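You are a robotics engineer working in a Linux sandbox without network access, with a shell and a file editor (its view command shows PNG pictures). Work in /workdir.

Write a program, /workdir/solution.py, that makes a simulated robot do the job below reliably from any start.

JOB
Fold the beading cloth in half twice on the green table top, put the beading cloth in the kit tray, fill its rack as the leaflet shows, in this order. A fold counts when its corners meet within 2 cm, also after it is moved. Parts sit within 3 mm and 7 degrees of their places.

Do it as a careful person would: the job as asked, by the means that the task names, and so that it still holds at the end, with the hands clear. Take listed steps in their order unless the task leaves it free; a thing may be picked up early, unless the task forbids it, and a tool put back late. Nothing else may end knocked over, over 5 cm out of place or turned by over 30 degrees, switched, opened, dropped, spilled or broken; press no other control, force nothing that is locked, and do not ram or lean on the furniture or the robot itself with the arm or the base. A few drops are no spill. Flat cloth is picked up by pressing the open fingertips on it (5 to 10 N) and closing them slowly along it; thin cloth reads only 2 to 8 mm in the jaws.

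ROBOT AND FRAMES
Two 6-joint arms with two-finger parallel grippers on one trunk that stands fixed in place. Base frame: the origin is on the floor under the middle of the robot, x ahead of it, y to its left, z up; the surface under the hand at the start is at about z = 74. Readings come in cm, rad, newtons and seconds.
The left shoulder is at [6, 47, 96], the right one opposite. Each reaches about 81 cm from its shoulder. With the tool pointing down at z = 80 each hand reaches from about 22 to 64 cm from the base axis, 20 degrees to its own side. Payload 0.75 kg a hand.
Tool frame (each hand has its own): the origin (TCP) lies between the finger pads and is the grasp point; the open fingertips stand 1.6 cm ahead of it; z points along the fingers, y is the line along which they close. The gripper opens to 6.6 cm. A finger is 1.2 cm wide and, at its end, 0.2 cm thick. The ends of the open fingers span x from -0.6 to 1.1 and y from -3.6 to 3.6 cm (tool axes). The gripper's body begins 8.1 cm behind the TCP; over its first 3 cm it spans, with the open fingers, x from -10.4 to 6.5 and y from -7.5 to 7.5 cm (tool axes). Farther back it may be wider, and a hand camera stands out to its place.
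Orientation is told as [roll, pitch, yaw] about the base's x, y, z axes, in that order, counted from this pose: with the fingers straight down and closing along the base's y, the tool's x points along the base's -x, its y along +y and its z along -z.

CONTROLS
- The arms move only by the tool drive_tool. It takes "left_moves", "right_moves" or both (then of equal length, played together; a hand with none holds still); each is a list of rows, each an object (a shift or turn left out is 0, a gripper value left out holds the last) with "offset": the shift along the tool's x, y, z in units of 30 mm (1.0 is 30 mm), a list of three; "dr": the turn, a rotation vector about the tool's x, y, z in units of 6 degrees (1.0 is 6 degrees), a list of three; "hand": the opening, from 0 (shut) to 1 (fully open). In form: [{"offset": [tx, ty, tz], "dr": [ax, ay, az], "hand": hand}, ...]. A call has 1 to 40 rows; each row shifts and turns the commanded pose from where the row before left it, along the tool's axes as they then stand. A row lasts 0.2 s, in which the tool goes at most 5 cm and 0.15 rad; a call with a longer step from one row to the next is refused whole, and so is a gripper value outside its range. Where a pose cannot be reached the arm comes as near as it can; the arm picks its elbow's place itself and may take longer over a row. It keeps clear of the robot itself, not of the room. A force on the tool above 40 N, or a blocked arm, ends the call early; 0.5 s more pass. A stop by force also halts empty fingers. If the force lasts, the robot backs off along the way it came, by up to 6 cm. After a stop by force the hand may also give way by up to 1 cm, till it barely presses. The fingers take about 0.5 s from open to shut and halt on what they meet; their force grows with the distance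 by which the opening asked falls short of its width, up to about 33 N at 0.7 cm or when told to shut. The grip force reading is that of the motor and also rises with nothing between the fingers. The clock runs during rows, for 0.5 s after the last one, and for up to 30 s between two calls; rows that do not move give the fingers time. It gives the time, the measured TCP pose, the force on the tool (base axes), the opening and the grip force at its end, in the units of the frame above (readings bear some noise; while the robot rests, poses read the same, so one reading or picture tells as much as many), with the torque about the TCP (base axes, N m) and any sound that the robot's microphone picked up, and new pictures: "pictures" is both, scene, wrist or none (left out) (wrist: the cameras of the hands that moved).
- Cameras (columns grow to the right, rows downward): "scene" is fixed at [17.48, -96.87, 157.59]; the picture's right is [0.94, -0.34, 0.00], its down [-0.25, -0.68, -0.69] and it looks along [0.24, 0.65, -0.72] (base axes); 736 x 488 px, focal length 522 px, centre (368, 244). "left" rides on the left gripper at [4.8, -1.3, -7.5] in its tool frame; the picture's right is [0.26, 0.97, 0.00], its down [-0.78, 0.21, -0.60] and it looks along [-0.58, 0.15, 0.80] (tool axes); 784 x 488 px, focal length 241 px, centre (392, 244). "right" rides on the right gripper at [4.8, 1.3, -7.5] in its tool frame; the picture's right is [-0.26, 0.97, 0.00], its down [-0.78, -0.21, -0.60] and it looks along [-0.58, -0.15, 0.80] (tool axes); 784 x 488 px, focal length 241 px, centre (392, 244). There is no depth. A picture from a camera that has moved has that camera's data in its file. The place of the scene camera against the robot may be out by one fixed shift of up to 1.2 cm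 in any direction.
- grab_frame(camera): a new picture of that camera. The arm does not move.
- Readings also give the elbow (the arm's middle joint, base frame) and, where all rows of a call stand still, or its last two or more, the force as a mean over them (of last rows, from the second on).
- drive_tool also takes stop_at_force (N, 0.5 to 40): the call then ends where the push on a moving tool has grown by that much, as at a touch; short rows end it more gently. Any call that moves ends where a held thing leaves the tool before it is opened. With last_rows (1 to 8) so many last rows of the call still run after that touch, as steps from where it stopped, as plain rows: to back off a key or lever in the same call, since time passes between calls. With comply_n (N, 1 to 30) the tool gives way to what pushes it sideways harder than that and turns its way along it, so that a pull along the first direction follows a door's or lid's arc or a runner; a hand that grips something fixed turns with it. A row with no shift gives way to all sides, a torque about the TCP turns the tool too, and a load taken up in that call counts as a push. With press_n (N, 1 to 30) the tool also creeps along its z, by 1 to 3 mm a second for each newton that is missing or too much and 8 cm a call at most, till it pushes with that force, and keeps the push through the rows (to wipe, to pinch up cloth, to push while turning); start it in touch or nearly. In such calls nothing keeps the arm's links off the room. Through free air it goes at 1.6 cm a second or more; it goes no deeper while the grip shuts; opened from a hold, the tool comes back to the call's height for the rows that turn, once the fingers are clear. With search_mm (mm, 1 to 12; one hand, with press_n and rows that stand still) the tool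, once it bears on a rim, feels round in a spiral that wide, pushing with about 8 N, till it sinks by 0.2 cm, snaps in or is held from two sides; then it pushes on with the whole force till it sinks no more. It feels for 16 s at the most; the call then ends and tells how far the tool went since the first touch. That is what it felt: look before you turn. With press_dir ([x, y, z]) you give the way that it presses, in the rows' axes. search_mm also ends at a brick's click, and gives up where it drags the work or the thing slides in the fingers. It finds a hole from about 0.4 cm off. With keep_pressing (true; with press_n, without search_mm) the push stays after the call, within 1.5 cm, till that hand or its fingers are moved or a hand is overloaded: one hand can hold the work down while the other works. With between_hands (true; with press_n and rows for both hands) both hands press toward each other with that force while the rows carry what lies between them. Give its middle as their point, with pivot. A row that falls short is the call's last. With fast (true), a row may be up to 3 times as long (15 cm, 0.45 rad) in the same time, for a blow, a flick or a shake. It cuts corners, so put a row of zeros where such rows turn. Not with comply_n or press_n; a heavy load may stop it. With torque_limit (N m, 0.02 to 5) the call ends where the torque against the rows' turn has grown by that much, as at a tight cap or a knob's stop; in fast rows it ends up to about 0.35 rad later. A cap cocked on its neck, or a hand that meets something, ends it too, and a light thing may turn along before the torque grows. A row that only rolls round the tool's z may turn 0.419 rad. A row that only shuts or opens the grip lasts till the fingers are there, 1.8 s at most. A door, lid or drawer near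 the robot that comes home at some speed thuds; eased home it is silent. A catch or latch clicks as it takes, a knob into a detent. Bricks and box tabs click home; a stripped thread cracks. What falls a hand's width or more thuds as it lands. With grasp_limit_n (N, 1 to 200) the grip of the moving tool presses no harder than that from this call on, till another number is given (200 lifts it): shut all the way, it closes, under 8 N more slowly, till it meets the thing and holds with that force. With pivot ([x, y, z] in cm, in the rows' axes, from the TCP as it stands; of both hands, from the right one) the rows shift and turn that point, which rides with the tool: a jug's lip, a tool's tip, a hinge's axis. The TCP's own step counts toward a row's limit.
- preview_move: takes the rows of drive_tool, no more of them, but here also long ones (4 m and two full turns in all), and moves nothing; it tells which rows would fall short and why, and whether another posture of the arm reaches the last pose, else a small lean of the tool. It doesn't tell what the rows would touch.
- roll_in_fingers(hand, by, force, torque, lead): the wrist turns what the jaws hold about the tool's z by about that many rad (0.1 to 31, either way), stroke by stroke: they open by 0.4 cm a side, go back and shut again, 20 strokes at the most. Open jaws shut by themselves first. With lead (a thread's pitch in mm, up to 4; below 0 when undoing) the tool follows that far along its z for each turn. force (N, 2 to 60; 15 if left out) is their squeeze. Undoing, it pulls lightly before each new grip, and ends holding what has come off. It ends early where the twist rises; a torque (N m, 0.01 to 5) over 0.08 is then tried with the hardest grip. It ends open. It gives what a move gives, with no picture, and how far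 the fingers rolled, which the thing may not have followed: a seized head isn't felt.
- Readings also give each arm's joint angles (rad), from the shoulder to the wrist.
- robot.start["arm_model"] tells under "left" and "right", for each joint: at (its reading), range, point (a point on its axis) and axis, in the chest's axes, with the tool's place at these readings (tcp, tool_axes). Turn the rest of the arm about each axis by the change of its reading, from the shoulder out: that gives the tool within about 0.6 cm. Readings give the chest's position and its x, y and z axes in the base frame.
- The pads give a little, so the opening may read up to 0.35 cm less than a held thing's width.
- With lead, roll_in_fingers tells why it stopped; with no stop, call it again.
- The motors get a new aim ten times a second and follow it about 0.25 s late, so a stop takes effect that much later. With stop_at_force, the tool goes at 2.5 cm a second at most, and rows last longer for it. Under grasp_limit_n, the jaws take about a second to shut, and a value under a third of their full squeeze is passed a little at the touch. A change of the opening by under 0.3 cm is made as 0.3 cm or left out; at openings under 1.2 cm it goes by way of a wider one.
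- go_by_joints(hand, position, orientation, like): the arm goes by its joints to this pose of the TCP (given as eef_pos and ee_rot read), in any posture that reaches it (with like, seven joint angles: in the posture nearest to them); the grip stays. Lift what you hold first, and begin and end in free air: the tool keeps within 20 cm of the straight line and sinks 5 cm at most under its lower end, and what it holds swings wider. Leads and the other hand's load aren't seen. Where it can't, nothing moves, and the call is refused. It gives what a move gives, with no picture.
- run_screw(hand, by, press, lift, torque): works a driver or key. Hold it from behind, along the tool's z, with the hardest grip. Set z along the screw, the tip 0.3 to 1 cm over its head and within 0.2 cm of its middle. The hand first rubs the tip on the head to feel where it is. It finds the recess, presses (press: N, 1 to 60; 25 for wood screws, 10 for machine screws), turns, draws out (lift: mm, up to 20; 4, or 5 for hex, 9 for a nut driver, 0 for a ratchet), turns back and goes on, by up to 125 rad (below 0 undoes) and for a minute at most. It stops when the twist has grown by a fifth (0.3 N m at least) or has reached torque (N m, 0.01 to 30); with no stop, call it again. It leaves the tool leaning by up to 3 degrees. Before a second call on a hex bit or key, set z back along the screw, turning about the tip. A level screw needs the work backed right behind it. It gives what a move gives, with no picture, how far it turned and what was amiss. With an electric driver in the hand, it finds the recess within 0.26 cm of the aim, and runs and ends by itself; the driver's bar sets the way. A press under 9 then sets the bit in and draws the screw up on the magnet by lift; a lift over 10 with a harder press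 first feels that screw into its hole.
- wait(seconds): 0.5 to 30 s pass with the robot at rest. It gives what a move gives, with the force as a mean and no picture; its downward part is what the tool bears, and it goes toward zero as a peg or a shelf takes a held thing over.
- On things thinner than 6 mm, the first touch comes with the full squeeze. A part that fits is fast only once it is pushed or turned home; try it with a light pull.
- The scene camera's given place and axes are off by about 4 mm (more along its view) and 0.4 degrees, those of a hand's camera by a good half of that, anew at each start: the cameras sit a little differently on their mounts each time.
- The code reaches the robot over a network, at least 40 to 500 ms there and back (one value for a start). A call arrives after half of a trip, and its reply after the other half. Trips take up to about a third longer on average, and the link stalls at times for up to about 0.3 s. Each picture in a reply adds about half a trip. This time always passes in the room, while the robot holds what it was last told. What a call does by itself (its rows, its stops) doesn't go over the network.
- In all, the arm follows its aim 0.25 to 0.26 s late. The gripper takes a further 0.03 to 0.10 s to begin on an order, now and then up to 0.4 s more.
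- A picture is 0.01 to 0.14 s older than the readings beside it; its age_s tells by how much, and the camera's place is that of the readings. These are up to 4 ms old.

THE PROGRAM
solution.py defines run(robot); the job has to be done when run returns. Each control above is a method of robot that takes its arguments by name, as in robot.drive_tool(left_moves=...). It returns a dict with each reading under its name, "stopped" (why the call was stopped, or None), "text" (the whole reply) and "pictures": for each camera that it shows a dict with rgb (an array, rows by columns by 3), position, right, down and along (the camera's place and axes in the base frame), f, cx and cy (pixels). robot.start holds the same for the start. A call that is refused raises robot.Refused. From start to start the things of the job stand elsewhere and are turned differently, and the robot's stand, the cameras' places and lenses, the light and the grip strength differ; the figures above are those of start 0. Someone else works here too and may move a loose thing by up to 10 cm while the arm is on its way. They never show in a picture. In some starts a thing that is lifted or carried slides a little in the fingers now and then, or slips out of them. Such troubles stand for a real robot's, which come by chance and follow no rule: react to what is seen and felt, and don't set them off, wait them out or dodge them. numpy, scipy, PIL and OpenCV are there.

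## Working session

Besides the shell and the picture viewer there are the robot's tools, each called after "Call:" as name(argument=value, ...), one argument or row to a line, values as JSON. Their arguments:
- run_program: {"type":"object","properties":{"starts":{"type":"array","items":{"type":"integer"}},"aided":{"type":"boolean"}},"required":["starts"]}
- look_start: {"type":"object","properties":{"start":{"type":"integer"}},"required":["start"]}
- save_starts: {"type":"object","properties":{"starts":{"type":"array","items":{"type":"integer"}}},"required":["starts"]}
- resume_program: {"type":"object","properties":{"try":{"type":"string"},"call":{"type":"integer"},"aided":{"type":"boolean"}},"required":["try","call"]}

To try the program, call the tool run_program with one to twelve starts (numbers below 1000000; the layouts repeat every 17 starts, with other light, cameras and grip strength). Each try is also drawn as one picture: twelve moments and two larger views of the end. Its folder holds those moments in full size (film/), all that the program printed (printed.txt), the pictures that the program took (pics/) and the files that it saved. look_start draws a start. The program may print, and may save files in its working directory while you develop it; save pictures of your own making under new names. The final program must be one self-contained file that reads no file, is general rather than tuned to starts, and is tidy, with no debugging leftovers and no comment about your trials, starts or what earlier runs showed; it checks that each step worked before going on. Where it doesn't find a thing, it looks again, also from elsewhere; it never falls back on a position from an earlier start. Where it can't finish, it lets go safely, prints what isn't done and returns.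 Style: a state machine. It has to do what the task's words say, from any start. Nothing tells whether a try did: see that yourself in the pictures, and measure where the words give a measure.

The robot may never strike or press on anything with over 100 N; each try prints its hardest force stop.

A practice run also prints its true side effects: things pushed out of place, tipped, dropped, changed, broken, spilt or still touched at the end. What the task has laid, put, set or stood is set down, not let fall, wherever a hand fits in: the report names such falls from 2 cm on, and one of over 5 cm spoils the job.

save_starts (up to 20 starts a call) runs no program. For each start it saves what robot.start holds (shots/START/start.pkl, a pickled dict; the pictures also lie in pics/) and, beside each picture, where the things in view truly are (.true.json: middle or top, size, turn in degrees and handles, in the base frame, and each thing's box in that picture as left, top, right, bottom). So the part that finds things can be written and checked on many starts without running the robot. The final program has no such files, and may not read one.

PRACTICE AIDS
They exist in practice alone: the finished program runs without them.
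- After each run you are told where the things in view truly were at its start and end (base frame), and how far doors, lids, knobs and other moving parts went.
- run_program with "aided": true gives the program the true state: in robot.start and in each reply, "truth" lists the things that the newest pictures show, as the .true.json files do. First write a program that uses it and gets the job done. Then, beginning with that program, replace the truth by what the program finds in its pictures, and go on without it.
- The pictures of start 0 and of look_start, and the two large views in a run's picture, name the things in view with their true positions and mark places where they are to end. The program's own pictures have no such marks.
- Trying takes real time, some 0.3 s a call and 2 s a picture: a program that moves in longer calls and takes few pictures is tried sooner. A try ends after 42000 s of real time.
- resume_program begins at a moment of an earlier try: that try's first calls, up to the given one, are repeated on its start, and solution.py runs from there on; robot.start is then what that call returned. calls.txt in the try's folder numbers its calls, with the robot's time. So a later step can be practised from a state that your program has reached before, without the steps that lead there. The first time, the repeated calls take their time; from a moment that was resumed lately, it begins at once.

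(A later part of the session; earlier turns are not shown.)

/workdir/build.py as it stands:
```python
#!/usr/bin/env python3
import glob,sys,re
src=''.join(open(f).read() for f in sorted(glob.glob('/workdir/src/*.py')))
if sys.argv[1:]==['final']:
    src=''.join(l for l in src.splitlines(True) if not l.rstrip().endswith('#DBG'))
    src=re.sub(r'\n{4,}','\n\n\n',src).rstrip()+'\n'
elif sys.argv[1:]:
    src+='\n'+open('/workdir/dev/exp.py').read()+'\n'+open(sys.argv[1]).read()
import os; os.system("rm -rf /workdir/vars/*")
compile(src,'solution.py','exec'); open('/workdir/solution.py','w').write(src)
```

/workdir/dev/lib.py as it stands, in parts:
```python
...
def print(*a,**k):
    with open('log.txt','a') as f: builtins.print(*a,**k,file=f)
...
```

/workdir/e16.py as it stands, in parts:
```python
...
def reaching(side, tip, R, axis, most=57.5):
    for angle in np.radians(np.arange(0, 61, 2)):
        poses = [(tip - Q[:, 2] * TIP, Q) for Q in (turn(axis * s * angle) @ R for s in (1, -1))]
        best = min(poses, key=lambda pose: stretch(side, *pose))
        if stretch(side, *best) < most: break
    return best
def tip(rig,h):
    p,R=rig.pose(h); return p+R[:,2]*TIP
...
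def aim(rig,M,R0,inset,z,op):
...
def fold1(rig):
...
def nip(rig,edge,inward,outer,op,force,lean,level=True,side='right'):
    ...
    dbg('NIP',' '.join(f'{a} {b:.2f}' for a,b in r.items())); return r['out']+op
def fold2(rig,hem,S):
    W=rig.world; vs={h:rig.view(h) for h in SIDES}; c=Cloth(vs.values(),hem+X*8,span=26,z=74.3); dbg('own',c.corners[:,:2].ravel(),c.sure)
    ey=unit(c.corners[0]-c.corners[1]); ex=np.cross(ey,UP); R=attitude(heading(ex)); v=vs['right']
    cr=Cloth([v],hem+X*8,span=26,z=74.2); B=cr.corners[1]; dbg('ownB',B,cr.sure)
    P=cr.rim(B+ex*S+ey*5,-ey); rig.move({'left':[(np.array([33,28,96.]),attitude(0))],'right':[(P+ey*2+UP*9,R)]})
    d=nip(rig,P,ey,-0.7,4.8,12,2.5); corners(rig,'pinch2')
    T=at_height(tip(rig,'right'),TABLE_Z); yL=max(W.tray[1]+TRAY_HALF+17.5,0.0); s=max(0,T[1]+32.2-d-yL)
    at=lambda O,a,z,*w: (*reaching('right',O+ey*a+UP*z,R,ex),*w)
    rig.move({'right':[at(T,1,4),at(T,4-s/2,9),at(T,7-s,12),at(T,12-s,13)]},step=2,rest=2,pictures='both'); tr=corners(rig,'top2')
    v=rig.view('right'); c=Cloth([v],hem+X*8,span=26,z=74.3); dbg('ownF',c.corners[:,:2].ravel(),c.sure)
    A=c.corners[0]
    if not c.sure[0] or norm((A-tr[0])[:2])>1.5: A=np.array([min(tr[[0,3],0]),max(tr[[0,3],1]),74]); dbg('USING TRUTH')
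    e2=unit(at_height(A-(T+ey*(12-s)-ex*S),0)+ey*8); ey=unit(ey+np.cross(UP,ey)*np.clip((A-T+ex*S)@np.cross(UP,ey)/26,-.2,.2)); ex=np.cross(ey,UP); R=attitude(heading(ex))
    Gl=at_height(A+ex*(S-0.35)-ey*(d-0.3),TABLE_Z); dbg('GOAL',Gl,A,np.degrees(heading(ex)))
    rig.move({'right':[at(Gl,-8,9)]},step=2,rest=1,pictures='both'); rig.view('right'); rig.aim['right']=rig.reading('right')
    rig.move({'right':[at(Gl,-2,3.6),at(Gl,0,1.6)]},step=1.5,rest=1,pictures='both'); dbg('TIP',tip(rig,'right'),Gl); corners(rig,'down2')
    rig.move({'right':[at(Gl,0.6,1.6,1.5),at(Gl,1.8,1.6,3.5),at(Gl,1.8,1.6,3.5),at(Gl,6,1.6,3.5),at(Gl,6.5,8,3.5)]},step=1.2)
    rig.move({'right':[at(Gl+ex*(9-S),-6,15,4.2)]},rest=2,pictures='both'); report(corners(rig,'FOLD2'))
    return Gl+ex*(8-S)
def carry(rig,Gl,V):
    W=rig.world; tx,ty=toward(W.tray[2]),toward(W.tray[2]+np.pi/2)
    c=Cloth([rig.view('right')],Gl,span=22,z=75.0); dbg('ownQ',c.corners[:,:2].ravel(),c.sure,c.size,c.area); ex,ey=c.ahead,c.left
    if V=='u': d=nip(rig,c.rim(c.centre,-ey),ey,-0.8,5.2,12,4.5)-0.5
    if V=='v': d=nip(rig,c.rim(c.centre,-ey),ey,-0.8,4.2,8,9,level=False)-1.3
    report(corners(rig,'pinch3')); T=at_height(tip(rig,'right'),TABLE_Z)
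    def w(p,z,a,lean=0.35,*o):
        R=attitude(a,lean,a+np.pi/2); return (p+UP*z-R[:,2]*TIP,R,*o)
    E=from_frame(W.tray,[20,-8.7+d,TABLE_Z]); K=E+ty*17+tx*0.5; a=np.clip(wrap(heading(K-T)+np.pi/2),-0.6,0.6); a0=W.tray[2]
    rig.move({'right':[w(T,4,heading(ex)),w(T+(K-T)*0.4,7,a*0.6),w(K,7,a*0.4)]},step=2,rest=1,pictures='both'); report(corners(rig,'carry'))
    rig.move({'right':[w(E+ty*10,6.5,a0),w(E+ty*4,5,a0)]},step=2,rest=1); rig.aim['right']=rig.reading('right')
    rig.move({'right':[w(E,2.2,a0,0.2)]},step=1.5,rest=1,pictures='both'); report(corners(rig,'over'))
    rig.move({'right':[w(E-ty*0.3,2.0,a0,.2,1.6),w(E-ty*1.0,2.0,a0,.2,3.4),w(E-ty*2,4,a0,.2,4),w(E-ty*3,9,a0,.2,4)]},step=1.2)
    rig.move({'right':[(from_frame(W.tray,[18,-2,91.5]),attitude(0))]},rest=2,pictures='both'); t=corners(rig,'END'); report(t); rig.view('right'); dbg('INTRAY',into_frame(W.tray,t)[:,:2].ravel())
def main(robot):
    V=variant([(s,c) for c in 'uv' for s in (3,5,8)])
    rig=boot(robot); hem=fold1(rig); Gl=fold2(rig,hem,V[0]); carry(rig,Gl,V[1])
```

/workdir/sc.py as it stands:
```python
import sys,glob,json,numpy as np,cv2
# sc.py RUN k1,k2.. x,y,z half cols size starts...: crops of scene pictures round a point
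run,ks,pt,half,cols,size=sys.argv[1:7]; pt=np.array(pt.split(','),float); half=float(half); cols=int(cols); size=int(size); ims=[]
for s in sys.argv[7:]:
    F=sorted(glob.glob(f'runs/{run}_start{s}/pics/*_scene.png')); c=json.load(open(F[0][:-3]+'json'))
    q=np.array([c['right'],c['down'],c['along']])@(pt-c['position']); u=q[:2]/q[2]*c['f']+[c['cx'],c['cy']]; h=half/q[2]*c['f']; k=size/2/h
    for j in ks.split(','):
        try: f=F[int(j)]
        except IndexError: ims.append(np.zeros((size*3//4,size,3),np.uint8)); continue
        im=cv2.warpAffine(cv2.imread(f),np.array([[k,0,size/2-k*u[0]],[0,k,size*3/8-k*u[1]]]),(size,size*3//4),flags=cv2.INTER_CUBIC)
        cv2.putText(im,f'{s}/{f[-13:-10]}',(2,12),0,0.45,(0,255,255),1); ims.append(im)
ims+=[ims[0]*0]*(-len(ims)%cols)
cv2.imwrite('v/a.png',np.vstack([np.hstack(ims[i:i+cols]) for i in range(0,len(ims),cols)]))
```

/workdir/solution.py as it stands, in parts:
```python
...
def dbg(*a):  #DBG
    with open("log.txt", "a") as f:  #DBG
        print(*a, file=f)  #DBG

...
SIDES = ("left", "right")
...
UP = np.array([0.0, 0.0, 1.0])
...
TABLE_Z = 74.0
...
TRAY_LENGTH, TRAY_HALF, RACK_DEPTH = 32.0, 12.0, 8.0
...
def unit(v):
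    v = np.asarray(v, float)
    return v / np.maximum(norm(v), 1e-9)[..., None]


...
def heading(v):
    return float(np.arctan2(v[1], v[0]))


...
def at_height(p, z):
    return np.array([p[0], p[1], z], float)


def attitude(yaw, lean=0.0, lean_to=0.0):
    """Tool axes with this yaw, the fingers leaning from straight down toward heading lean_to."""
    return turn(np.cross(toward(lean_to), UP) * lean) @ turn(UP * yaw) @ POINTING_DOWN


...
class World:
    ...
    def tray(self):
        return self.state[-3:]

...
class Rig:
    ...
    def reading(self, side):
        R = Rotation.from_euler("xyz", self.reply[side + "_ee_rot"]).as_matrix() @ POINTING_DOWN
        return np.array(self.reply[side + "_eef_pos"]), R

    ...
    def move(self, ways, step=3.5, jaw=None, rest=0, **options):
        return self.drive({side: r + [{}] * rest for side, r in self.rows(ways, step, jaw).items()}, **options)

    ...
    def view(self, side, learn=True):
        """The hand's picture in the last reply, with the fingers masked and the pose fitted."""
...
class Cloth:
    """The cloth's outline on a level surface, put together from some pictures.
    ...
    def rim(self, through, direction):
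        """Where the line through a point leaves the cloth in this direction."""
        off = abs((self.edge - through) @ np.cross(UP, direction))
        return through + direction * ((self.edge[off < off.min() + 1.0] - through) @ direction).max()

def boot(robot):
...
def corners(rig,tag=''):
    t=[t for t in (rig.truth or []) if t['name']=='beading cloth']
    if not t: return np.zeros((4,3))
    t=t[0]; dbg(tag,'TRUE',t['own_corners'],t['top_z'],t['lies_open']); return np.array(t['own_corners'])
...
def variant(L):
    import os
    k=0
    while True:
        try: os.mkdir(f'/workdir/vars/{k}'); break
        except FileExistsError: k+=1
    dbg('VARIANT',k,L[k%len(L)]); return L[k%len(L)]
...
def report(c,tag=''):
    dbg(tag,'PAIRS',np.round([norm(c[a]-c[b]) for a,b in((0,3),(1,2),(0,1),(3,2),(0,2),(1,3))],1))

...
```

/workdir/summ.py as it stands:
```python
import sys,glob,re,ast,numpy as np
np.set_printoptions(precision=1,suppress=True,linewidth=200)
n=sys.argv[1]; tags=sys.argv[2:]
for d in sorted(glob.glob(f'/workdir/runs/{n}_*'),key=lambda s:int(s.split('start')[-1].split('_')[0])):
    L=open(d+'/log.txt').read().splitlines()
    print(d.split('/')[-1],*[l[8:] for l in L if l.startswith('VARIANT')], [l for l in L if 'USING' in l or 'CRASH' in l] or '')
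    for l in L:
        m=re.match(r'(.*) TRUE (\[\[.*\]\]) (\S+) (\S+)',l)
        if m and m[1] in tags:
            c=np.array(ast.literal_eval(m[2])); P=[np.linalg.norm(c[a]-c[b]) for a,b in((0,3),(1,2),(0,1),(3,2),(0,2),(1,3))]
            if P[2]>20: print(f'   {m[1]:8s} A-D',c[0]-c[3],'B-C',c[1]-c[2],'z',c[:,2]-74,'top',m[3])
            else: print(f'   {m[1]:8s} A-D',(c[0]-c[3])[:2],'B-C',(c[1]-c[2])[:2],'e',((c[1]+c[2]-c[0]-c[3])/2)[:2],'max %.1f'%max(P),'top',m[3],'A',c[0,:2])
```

View /workdir/v/a.png

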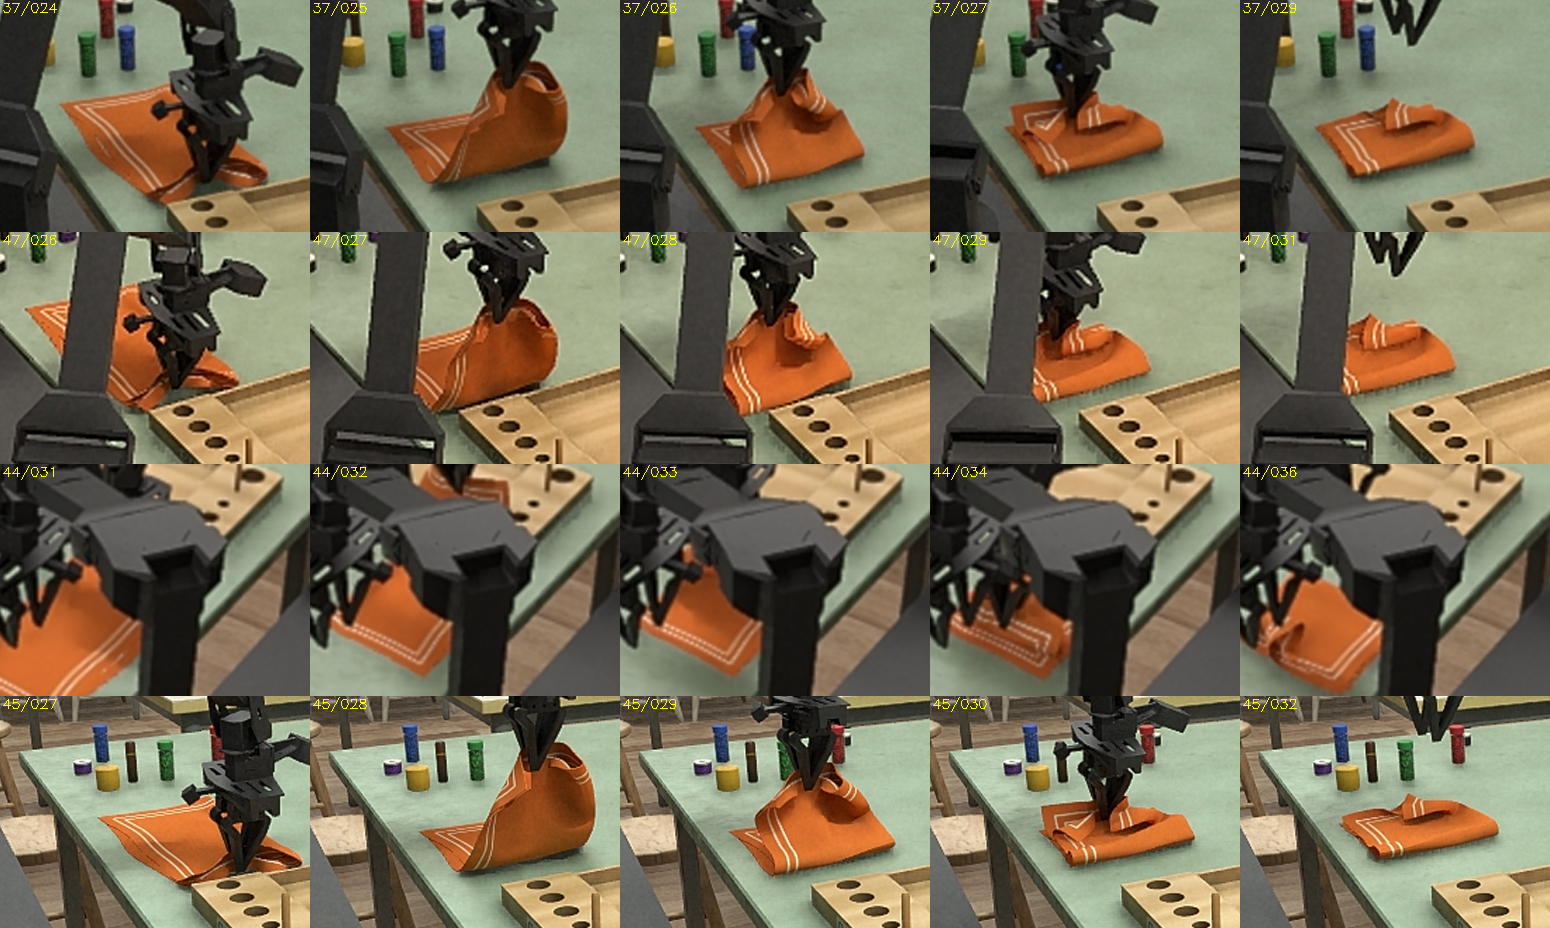

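```bash
cd /workdir; python3 summ.py 020 FOLD2 STROKED | grep -B2 STROKED| cut -c1-110 | grep -v '^--' | paste - - - | cut -c1-200;  python3 summ.py 018 FOLD2 STROKED | cut -c1-110 | paste - - - | cut -c1-220; python3 sc.py 020 4,5,6,7 37,-7,78 17 8 195 34 35 36 41 46 47 49 37; grep -c STROKED runs/020_start{34,35,36,41,46,47,49,37}/log.txt
```

```text
020_start34 10 b 	   FOLD2    A-D [-0.3  0.7] B-C [-0.3  0.6] e [-0.5  0.2] max 1.2 top 77.1 A [28.6  0. ]	   STROKED  A-D [-0.3  0.7] B-C [-0.3  0.6] e [-0.5  0.2] max 1.2 top 77.1 A [28.6  0. ]
020_start35 5 c 	   FOLD2    A-D [-0.4  0.5] B-C [-0.2  0.4] e [-1.9 -1. ] max 2.3 top 76.9 A [28.1 -0.4]	   STROKED  A-D [-0.4  0.5] B-C [-0.2  0.4] e [-1.9 -1. ] max 2.3 top 76.9 A [28.1 -0.4]
020_start40 11 c 	   FOLD2    A-D [-3.2 -3.3] B-C [ 6.4 14.5] e [-2.6 -7.2] max 17.7 top 77.4 A [30.7  2.3]	   STROKED  A-D [-3.2 -3.3] B-C [ 6.4 14.5] e [-2.6 -7.2] max 17.7 top 77.4 A [30.7  2.3]
020_start41 8 c 	   FOLD2    A-D [-0.3  0.5] B-C [-0.6  0.5] e [-1.1 -0.5] max 1.5 top 76.9 A [28.3 -0.2]	   STROKED  A-D [-0.3  0.5] B-C [-0.6  0.5] e [-1.1 -0.5] max 1.5 top 76.9 A [28.3 -0.2]
020_start47 2 c 	   FOLD2    A-D [-0.3  0.6] B-C [0.7 1.1] e [ 0.2 -0. ] max 1.3 top 78.6 A [27.9  6.3]	   STROKED  A-D [-0.4  0.6] B-C [0.6 1.2] e [ 0.  -0.1] max 1.4 top 76.9 A [26.8  6.1]
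020_start48 4 b 	   FOLD2    A-D [-2.1 -1.8] B-C [ 5.5 15.9] e [-2.4 -9.3] max 19.2 top 77.6 A [28.9  2.9]	   STROKED  A-D [-2.1 -1.8] B-C [ 5.5 15.9] e [-2.4 -9.3] max 19.2 top 77.6 A [28.9  2.9]
018_start0 8 (1.1, True, 2.0) ['USING TRUTH']	   FOLD2    A-D [-0.7  0.9] B-C [-0.6  0.3] e [-0.8 -1.1] max 1.9 top 76.1 A [28.2  3. ]	   STROKED  A-D [-0.7  0.9] B-C [-0.6  0.3] e [-0.8 -1.1] max 1.9 top 76.1 A [28.2  3
018_start1 11 (2.8, True, 4.0) ['USING TRUTH']	   FOLD2    A-D [-0.9  3.6] B-C [-2.   0.5] e [0.2 0.2] max 3.7 top 77.4 A [31.6  5.6]	   STROKED  A-D [-0.9  3.6] B-C [-2.   0.4] e [0.2 0.3] max 3.7 top 77.4 A [31.6  5.6]
018_start2 5 (1.8, False, 2.0) ['USING TRUTH']	   FOLD2    A-D [-0.8  0.9] B-C [ 5.5 -2.8] e [ 3.2 -3. ] max 7.9 top 77.1 A [27.8  3.5]	   STROKED  A-D [-0.8  0.9] B-C [ 5.5 -2.7] e [ 3.2 -3. ] max 7.9 top 77.1 A [27.8  
018_start3 4 (1.1, True, 2.0) ['USING TRUTH']	   FOLD2    A-D [-0.3  0.9] B-C [-0.6  0.7] e [ 0.2 -0.8] max 1.8 top 76.2 A [28.8  3.2]	   STROKED  A-D [-0.3  0.9] B-C [-0.6  0.7] e [ 0.2 -0.8] max 1.8 top 76.2 A [28.8  3
018_start6 7 (2.8, True, 4.0) ['USING TRUTH']	   FOLD2    A-D [1.7 1.4] B-C [0.4 3.7] e [ 1.  -0.4] max 5.4 top 78.0 A [29.3  3.4]	   STROKED  A-D [0.9 1.8] B-C [-0.2  3.4] e [0.1 0.2] max 4.8 top 77.8 A [28.4  3.4]
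018_start7 2 (1.1, False, 4.0) ['USING TRUTH']	   FOLD2    A-D [-0.4  0.9] B-C [-0.3  0.2] e [-0.3 -1.6] max 2.3 top 76.2 A [28.1  3.2]	   STROKED  A-D [-0.4  0.9] B-C [-0.3  0.2] e [-0.3 -1.6] max 2.3 top 76.2 A [28.1  
018_start10 0 (1.1, True, 2.0) ['USING TRUTH']	   FOLD2    A-D [-0.3  0.9] B-C [-0.4  0.8] e [ 0.1 -0.5] max 1.5 top 76.9 A [29.4  9.3]	   STROKED  A-D [-0.3  0.9] B-C [-0.4  0.8] e [ 0.1 -0.5] max 1.5 top 76.8 A [29.4  
018_start11 9 (1.8, False, 2.0) ['USING TRUTH']	   FOLD2    A-D [-0.4  0.8] B-C [-0.7  0.7] e [ 0.1 -0.8] max 1.8 top 75.9 A [30.   4.1]	   STROKED  A-D [-0.4  0.8] B-C [-0.6  0.7] e [ 0.  -0.8] max 1.8 top 75.9 A [30.  
018_start12 3 (2.8, True, 4.0) ['USING TRUTH']	   FOLD2    A-D [-5.4  7.1] B-C [-1.7  0.5] e [-1.7  1.5] max 8.9 top 76.8 A [29.9  4. ]	   STROKED  A-D [-5.5  7.1] B-C [-1.6  0.5] e [-1.8  1.5] max 9.0 top 76.6 A [29.8  
018_start13 6 (1.1, False, 4.0) ['USING TRUTH']	   FOLD2    A-D [-0.6  1.1] B-C [-1.2  0.7] e [-0.1 -0.6] max 1.8 top 76.2 A [28.3  9.3]	   STROKED  A-D [-0.6  1.1] B-C [-1.2  0.7] e [-0.1 -0.6] max 1.8 top 76.2 A [28.3 
018_start14 1 (1.8, False, 2.0) ['USING TRUTH']	   FOLD2    A-D [-0.8  0.8] B-C [-0.6  0.3] e [-0.8 -1.5] max 2.1 top 76.0 A [27.9  3.4]	   STROKED  A-D [-0.8  0.8] B-C [-0.6  0.3] e [-0.8 -1.5] max 2.1 top 76.0 A [27.9 
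018_start16 10 (1.1, False, 4.0) ['USING TRUTH']	   FOLD2    A-D [-0.6  0.9] B-C [-1.2  0.8] e [-0.4 -1.3] max 2.3 top 77.0 A [28.3  4. ]	   STROKED  A-D [-0.6  0.9] B-C [-1.2  0.8] e [-0.4 -1.3] max 2.3 top 76.2 A [28.3
runs/020_start34/log.txt:1
runs/020_start35/log.txt:1
runs/020_start36/log.txt:0
runs/020_start41/log.txt:1
runs/020_start46/log.txt:0
runs/020_start47/log.txt:1
runs/020_start49/log.txt:0
runs/020_start37/log.txt:0
```

View /workdir/v/a.png

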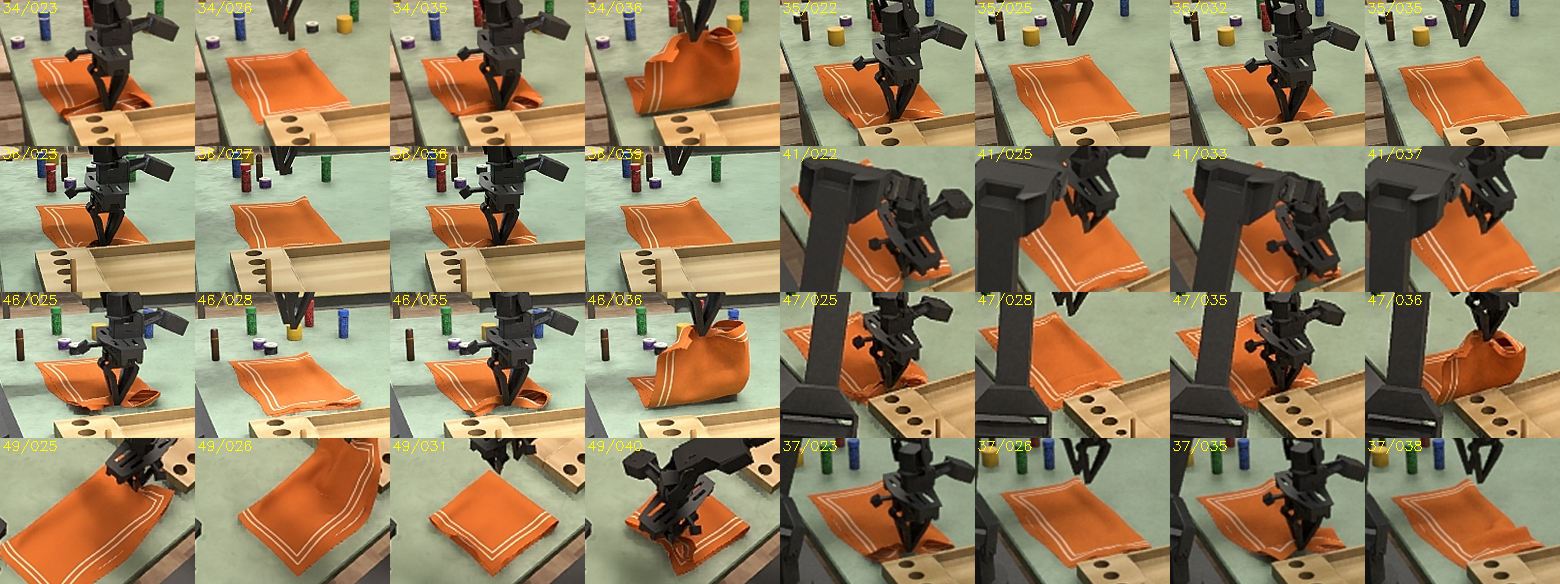

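```bash
cd /workdir; grep -l "left the tool" runs/0{15,16,17,18,19,20,21,22,23}_*/log.txt; grep -h "left the tool" runs/0{18,19,20,21,22,23}_*/log.txt | cut -c1-220; echo; grep -h INTRAY runs/023_*/log.txt; for s in 44 45 46; do grep "^own \(left\|right\)\|^ TRUE" runs/023_start$s/log.txt | cut -c1-130; done; cat runs/023_start44/printed.txt | head -30
```

```text
runs/019_start20/log.txt
  [22] t55.3 w257 n13 r [ 36.88 -17.21  78.9 ] 14.25 F0.8 T-0.06 o0.06 g0.1 pictures stopped in row 3 (right hand): the held thing left the tool; the commanded pose is now the measured one

INTRAY [11.03  6.73 11.53  6.43 11.94  5.03 11.63  6.43]
INTRAY [13.95  8.78 14.85  9.19 14.85  8.69 13.75  8.77]
INTRAY [11.82  7.22 12.82  7.02 13.42  5.52 12.42  6.72]
INTRAY [10.72  6.23 11.33  5.64 10.94  4.63 11.32  5.94]
INTRAY [12.55  8.48 12.95  8.08 12.93  6.58 12.95  8.08]
INTRAY [11.6   6.96 11.8   6.46 12.12  5.26 12.    6.66]
INTRAY [11.79  7.94 12.39  7.75 12.39  6.15 12.29  7.35]
INTRAY [11.86  5.49 12.26  6.29 12.56  5.99 12.16  5.59]
INTRAY [10.31  8.1  10.29 10.8   9.51  7.49 10.91  7.5 ]
INTRAY [13.75 10.8  14.65 10.7  13.66  7.8  14.05 10.8 ]
INTRAY [ 9.51  5.12  9.62  5.92  9.61  4.82 10.31  5.21]
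INTRAY [12.19  8.4  12.59  7.9  11.5   4.2  12.49  7.7 ]
 TRUE [[33.6, 25.4, 74.1], [36.2, -6.9, 74.1], [68.5, -4.9, 74.1], [65.9, 27.3, 74.1]] 74.3 1.0
own left [65.42 27.16 33.22 24.64] [ True  True] [49.46 24.1  74.1 ]
own right [68.43 -4.43 36.12 -4.46] [ True False] [52.28 -4.67 74.1 ]
own left [33.22 24.47 65.38 27.14] [ True  True] [49.45 24.01 74.1 ]
own right [68.33 -4.43 36.07 -4.18] [ True False] [52.2  -4.69 74.1 ]
own left [33.2  24.41 65.34 27.07] [ True  True] [49.42 23.94 74.1 ]
own right [68.49 -4.47 36.18 -4.24] [ True False] [52.33 -4.6  74.1 ]
 TRUE [[32.2, 16.0, 74.1], [33.8, -16.3, 74.1], [66.1, -15.3, 74.1], [64.5, 16.9, 74.1]] 74.3 1.0
own left [32.24 16.23 64.59 16.22] [ True  True] [48.41 14.39 74.1 ]
own right [ 65.64 -15.51  33.3  -16.05] [ True  True] [ 49.45 -14.82  74.1 ]
 TRUE [[20.7, 8.8, 74.1], [22.9, -23.5, 74.1], [55.2, -21.9, 74.1], [53.0, 10.3, 74.1]] 74.3 1.0
own left [52.65 10.65 20.31  9.06] [ True  True] [36.58  7.91 74.1 ]
own right [ 22.62 -22.75  54.59 -21.19] [ True  True] [ 38.55 -20.94  74.1 ]
```

```bash
cd /workdir; cat tab.py; python3 tab.py 0 | cut -c1-250; python3 - <<'E'
import json,glob,numpy as np
for s in range(17):
    T={}
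    for f in glob.glob(f'shots/{s}/**/*.true.json',recursive=True):
        d=json.load(open(f)); d=d if isinstance(d,list) else d.get('things',d)
        for t in d: T[t['name']]=t
    out=[]
    for n,t in sorted(T.items()):
        if any(k in n for k in('tube','needle','bobbin','wax','spool','thread')):
            p=t.get('middle') or t.get('centre') or t.get('center') or t.get('top'); out.append(f"{n[:1]}{n[-3:]}({p[0]:.0f},{p[1]:.0f})")
    print(s,*out)
E
```

```text
import json,pickle,sys,numpy as np
for s in sys.argv[1:]:
    d=pickle.load(open(f'shots/{s}/start.pkl','rb'))
    th={}
    for c in ('scene','left','right'):
        for t in json.load(open(f'shots/{s}/pics/000_{c}.true.json'))['things']:
            th[(t['name'],tuple(t.get('centre',t.get('top'))))]=t
    print('==',s,'L',d['left_eef_pos'],d['left_ee_rot'],'R',d['right_eef_pos'],d['right_ee_rot'],'chest',d['chest position'],'cam',d['pictures']['scene']['position'],d['pictures']['scene']['f'],d['pictures']['scene']['rgb'].shape,d['pictures']['left']['f'],d['pictures']['left']['rgb'].shape)
    parts=[]
    for (n,c),t in th.items():
        if n=='beading cloth': 
            k=np.array(t['corners']); print('  cloth',c,t['corners'],np.round(np.linalg.norm(k-np.roll(k,1,0),axis=1),1))
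        elif n in('green table top','kit tray'): print('  ',n,c,t['size'],t['yaw'])
        else: parts.append(f"{n[:6]}{c[:2]}")
    print('  ',' '.join(parts))
== 0 L [41.06, 20.12, 98.48] [0.012, 0.017, -0.002] R [32.15, -14.69, 106.2] [-0.018, 0.014, 0.004] chest [0.0, 0.01, 96.0] cam [ 17.48 -96.87 157.59] 522.5 (488, 736, 3) 241.4 (488, 784, 3)
  cloth (44.0, -3.5, 74.1) [[58.0, 14.2, 74.1], [25.8, 11.6, 74.1], [28.9, -20.6, 74.1], [61.1, -18.0, 74.1]] [32.3 32.3 32.3 32.3]
   green table top (54.5, -2.0, 74.0) [119.0, 59.0] -90.0
   kit tray (50.0, -35.5, 74.5) [22.6, 22.6] -90.0
   kit tray (46.0, -35.5, 77.5) [24.0, 32.0, 7.1] -90.0
   sample(43.9, 29.5) sample(60.3, 28.6) sample(33.1, 22.4) needle(43.4, 19.3) thread(27.0, 18.9) thread(48.9, 23.3) beeswa(55.8, 21.7)
0 bake(56,22) nase(43,19) sube(33,22) tbin(49,23)
1 bake(35,23) nase(30,27) sube(60,35) tbin(30,40)
2 bake(37,55) nase(37,36) sube(32,40) tbin(45,42)
3 bake(31,26) nase(34,35) sube(41,19) tbin(48,42)
4 bake(57,23) nase(47,19) sube(37,38) tbin(43,24)
5 bake(32,29) nase(45,35) sube(35,45) tbin(56,38)
6 bake(35,40) nase(38,35) sube(41,52) tbin(52,27)
7 bake(29,24) nase(43,30) sube(32,38) tbin(45,18)
8 bake(38,36) nase(44,36) sube(39,23) tbin(32,31)
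9 bake(32,41) nase(45,35) sube(45,40) tbin(43,29)
10 bake(37,45) nase(33,35) sube(57,32) tbin(60,56)
11 bake(38,26) nase(42,28) sube(41,42) tbin(63,44)
12 bake(46,25) nase(26,13) sube(56,22) tbin(38,14)
13 bake(59,39) nase(35,44) sube(29,40) tbin(43,39)
14 bake(38,29) nase(32,23) sube(35,40) tbin(50,38)
15 bake(40,41) nase(46,22) sube(56,24) tbin(50,36)
16 bake(38,51) nase(26,36) sube(29,32) tbin(49,47)
```

```bash
cd /workdir; python3 - <<'E'
s=open('e16.py').read()
head=s[:s.index('def fold2')]; carry=s[s.index('def carry'):s.index('def main')]
new='''def top(rig): return [t for t in rig.truth if t['name']=='beading cloth'][0]['top_z']
def low(O,z,R,axis,*w):
    p,Q=reaching('right',O+UP*z,R,axis)
    return (p+UP*(abs(Q[2,1])*w[0]/2 if w else 0),Q,*w)
def fold2(rig,hem,S,rel,sw):
    W=rig.world; vs={h:rig.view(h) for h in SIDES}; c=Cloth(vs.values(),hem+X*8,span=26,z=74.3); dbg('own',c.corners[:,:2].ravel(),c.sure)
    ey=unit(c.corners[0]-c.corners[1]); ex=np.cross(ey,UP); R=attitude(heading(ex)); v=vs['right']
    cr=Cloth([v],hem+X*8,span=26,z=74.2); B=cr.corners[1]; dbg('ownB',B,cr.sure)
    P=cr.rim(B+ex*S+ey*5,-ey); rig.move({'left':[(np.array([33,28,96.]),attitude(0))],'right':[(P+ey*2+UP*9,R)]})
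    d=nip(rig,P,ey,-0.7,4.8,12,2.5); corners(rig,'pinch2')
    T=at_height(tip(rig,'right'),TABLE_Z); yL=max(W.tray[1]+TRAY_HALF+17.5,0.0); s=max(0,T[1]+32.2-d-yL)
    at=lambda O,a,z,*w: low(O+ey*a,z,R,ex,*w)
    rig.move({'right':[at(T,1,4),at(T,4-s/2,9),at(T,7-s,12),at(T,12-s,13)]},step=2,rest=2,pictures='both'); tr=corners(rig,'top2')
    c=Cloth([rig.view('right')],hem+X*8,span=26,z=74.3); dbg('ownF',c.corners[:,:2].ravel(),c.sure)
    F=at_height(c.corners[3],TABLE_Z); A=F-ex*16.2
    ey=unit(ey+np.cross(UP,ey)*np.clip((A-T+ex*S)@np.cross(UP,ey)/26,-.2,.2)); ex=np.cross(ey,UP); R=attitude(heading(ex))
    Gl=A+ex*(S-0.6)-ey*(d-0.3)
    rig.move({'right':[at(Gl,-8,9)]},step=2,rest=1,pictures='both'); c=Cloth([rig.view('right')],hem+X*8,span=26,z=74.25); rig.aim['right']=rig.reading('right'); tr=corners(rig,'mid2')
    A=at_height(c.rim(F-X*12.5-Y*4,Y),TABLE_Z); A[0]=F[0]-16.2; dbg('OWNA',A-[min(tr[[0,3],0]),max(tr[[0,3],1]),74])
    Gl=A+ex*(S-0.6)-ey*(d-0.5); dbg('GOAL',Gl,A,np.degrees(heading(ex)))
    rig.move({'right':[at(Gl,-2,3.6),at(Gl,0,1.7)]},step=1.5,rest=1,pictures='both'); dbg('TIP',tip(rig,'right'),Gl); corners(rig,'down2')
    if rel==1: way=[at(Gl,0.6,1.7,1.5),at(Gl,1.8,1.8,3.5),at(Gl,1.8,1.8,3.5),at(Gl,5,2.4,3.5),at(Gl,5,8,3.5)]
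    if rel==2: way=[at(Gl,0.6,1.7,1.5),at(Gl,1.6,1.7,3.2),at(Gl,1.6,1.7,3.2),at(Gl+ex*4,2.6,1.9,3.2),at(Gl+ex*9,6,2.4,3.2),at(Gl+ex*9,6,8,3.2)]
    if rel==3: way=[at(Gl,0.6,1.7,1.5),at(Gl,1.8,1.8,3.5),at(Gl,1.8,1.8,3.5),at(Gl,2.5,8,3.5)]
    rig.move({'right':way},step=1.2); O=A+X*12-Y*8
    def see(tag):
        rig.move({'right':[at(O,0,18,4.2)]},rest=2,pictures='both'); report(corners(rig,tag)); return rig.view('right')
    v=see('FOLD2')
    for k in (sw,3-sw):
        if top(rig)<76.6: break
        c=Cloth([v],O,span=22,z=74.6); A=at_height(c.corners[0],TABLE_Z); P=lambda u,w,z: low(A+c.ahead*u-c.left*w,z,R,ex,0)
        way=[(6.5,7.5,1.8),(13,2,1.8),(18,-2,2.4)] if k==1 else [(12.5,8.5,2.0),(12.5,2,1.8),(13,-3,2.2)]
        rig.move({'right':[P(*way[0][:2],7),P(*way[0])]},step=2.5,jaw=0,rest=1); rig.aim['right']=rig.reading('right'); z0=tip(rig,'right')[2]
        rig.move({'right':[P(*w) for w in way[1:]]},step=1.5,rest=1); dbg('SWEEP',k,z0-74,tip(rig,'right')[2]-74)
        rig.move({'right':[P(*way[-1][:2],8)]}); v=see(f'SW{k}')
    return O,v
'''
carry=carry.replace("def carry(rig,Gl,V)","def carry(rig,Gl,v,V)").replace("Cloth([rig.view('right')],Gl,span=22,z=75.0)","Cloth([v],Gl,span=22,z=74.8)")
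main='''def main(robot):
    V=variant([(8,1,1),(8,1,2),(8,2,1),(8,2,2),(8,3,1),(8,3,2),(8,1,1),(8,2,2),(9.6,1,1),(9.6,1,2),(9.6,2,1),(9.6,3,2)])
    rig=boot(robot); hem=fold1(rig); O,v=fold2(rig,hem,*V); carry(rig,O,v,'u')
'''
open('e17.py','w').write(head+new+carry+main)
E
./build.py e17.py && python3 -c "import ast;ast.parse(open('solution.py').read())"; cat summ.py g.sh
```

```text
import sys,glob,re,ast,numpy as np
np.set_printoptions(precision=1,suppress=True,linewidth=200)
n=sys.argv[1]; tags=sys.argv[2:]
for d in sorted(glob.glob(f'/workdir/runs/{n}_*'),key=lambda s:int(s.split('start')[-1].split('_')[0])):
    L=open(d+'/log.txt').read().splitlines()
    print(d.split('/')[-1],*[l[8:] for l in L if l.startswith('VARIANT')], [l for l in L if 'USING' in l or 'CRASH' in l] or '')
    for l in L:
        m=re.match(r'(.*) TRUE (\[\[.*\]\]) (\S+) (\S+)',l)
        if m and m[1] in tags:
            c=np.array(ast.literal_eval(m[2])); P=[np.linalg.norm(c[a]-c[b]) for a,b in((0,3),(1,2),(0,1),(3,2),(0,2),(1,3))]
            if P[2]>20: print(f'   {m[1]:8s} A-D',c[0]-c[3],'B-C',c[1]-c[2],'z',c[:,2]-74,'top',m[3])
            else: print(f'   {m[1]:8s} A-D',(c[0]-c[3])[:2],'B-C',(c[1]-c[2])[:2],'e',((c[1]+c[2]-c[0]-c[3])/2)[:2],'max %.1f'%max(P),'top',m[3],'A',c[0,:2])
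for d in runs/$1_*; do echo $(basename $d) $(grep -hE "^GRIP" $d/log.txt | cut -c6- | tr -d '\n') $(grep -E "^ +\[" $d/log.txt | grep -E "ped|block|force" | cut -c1-8,100-200); done
```

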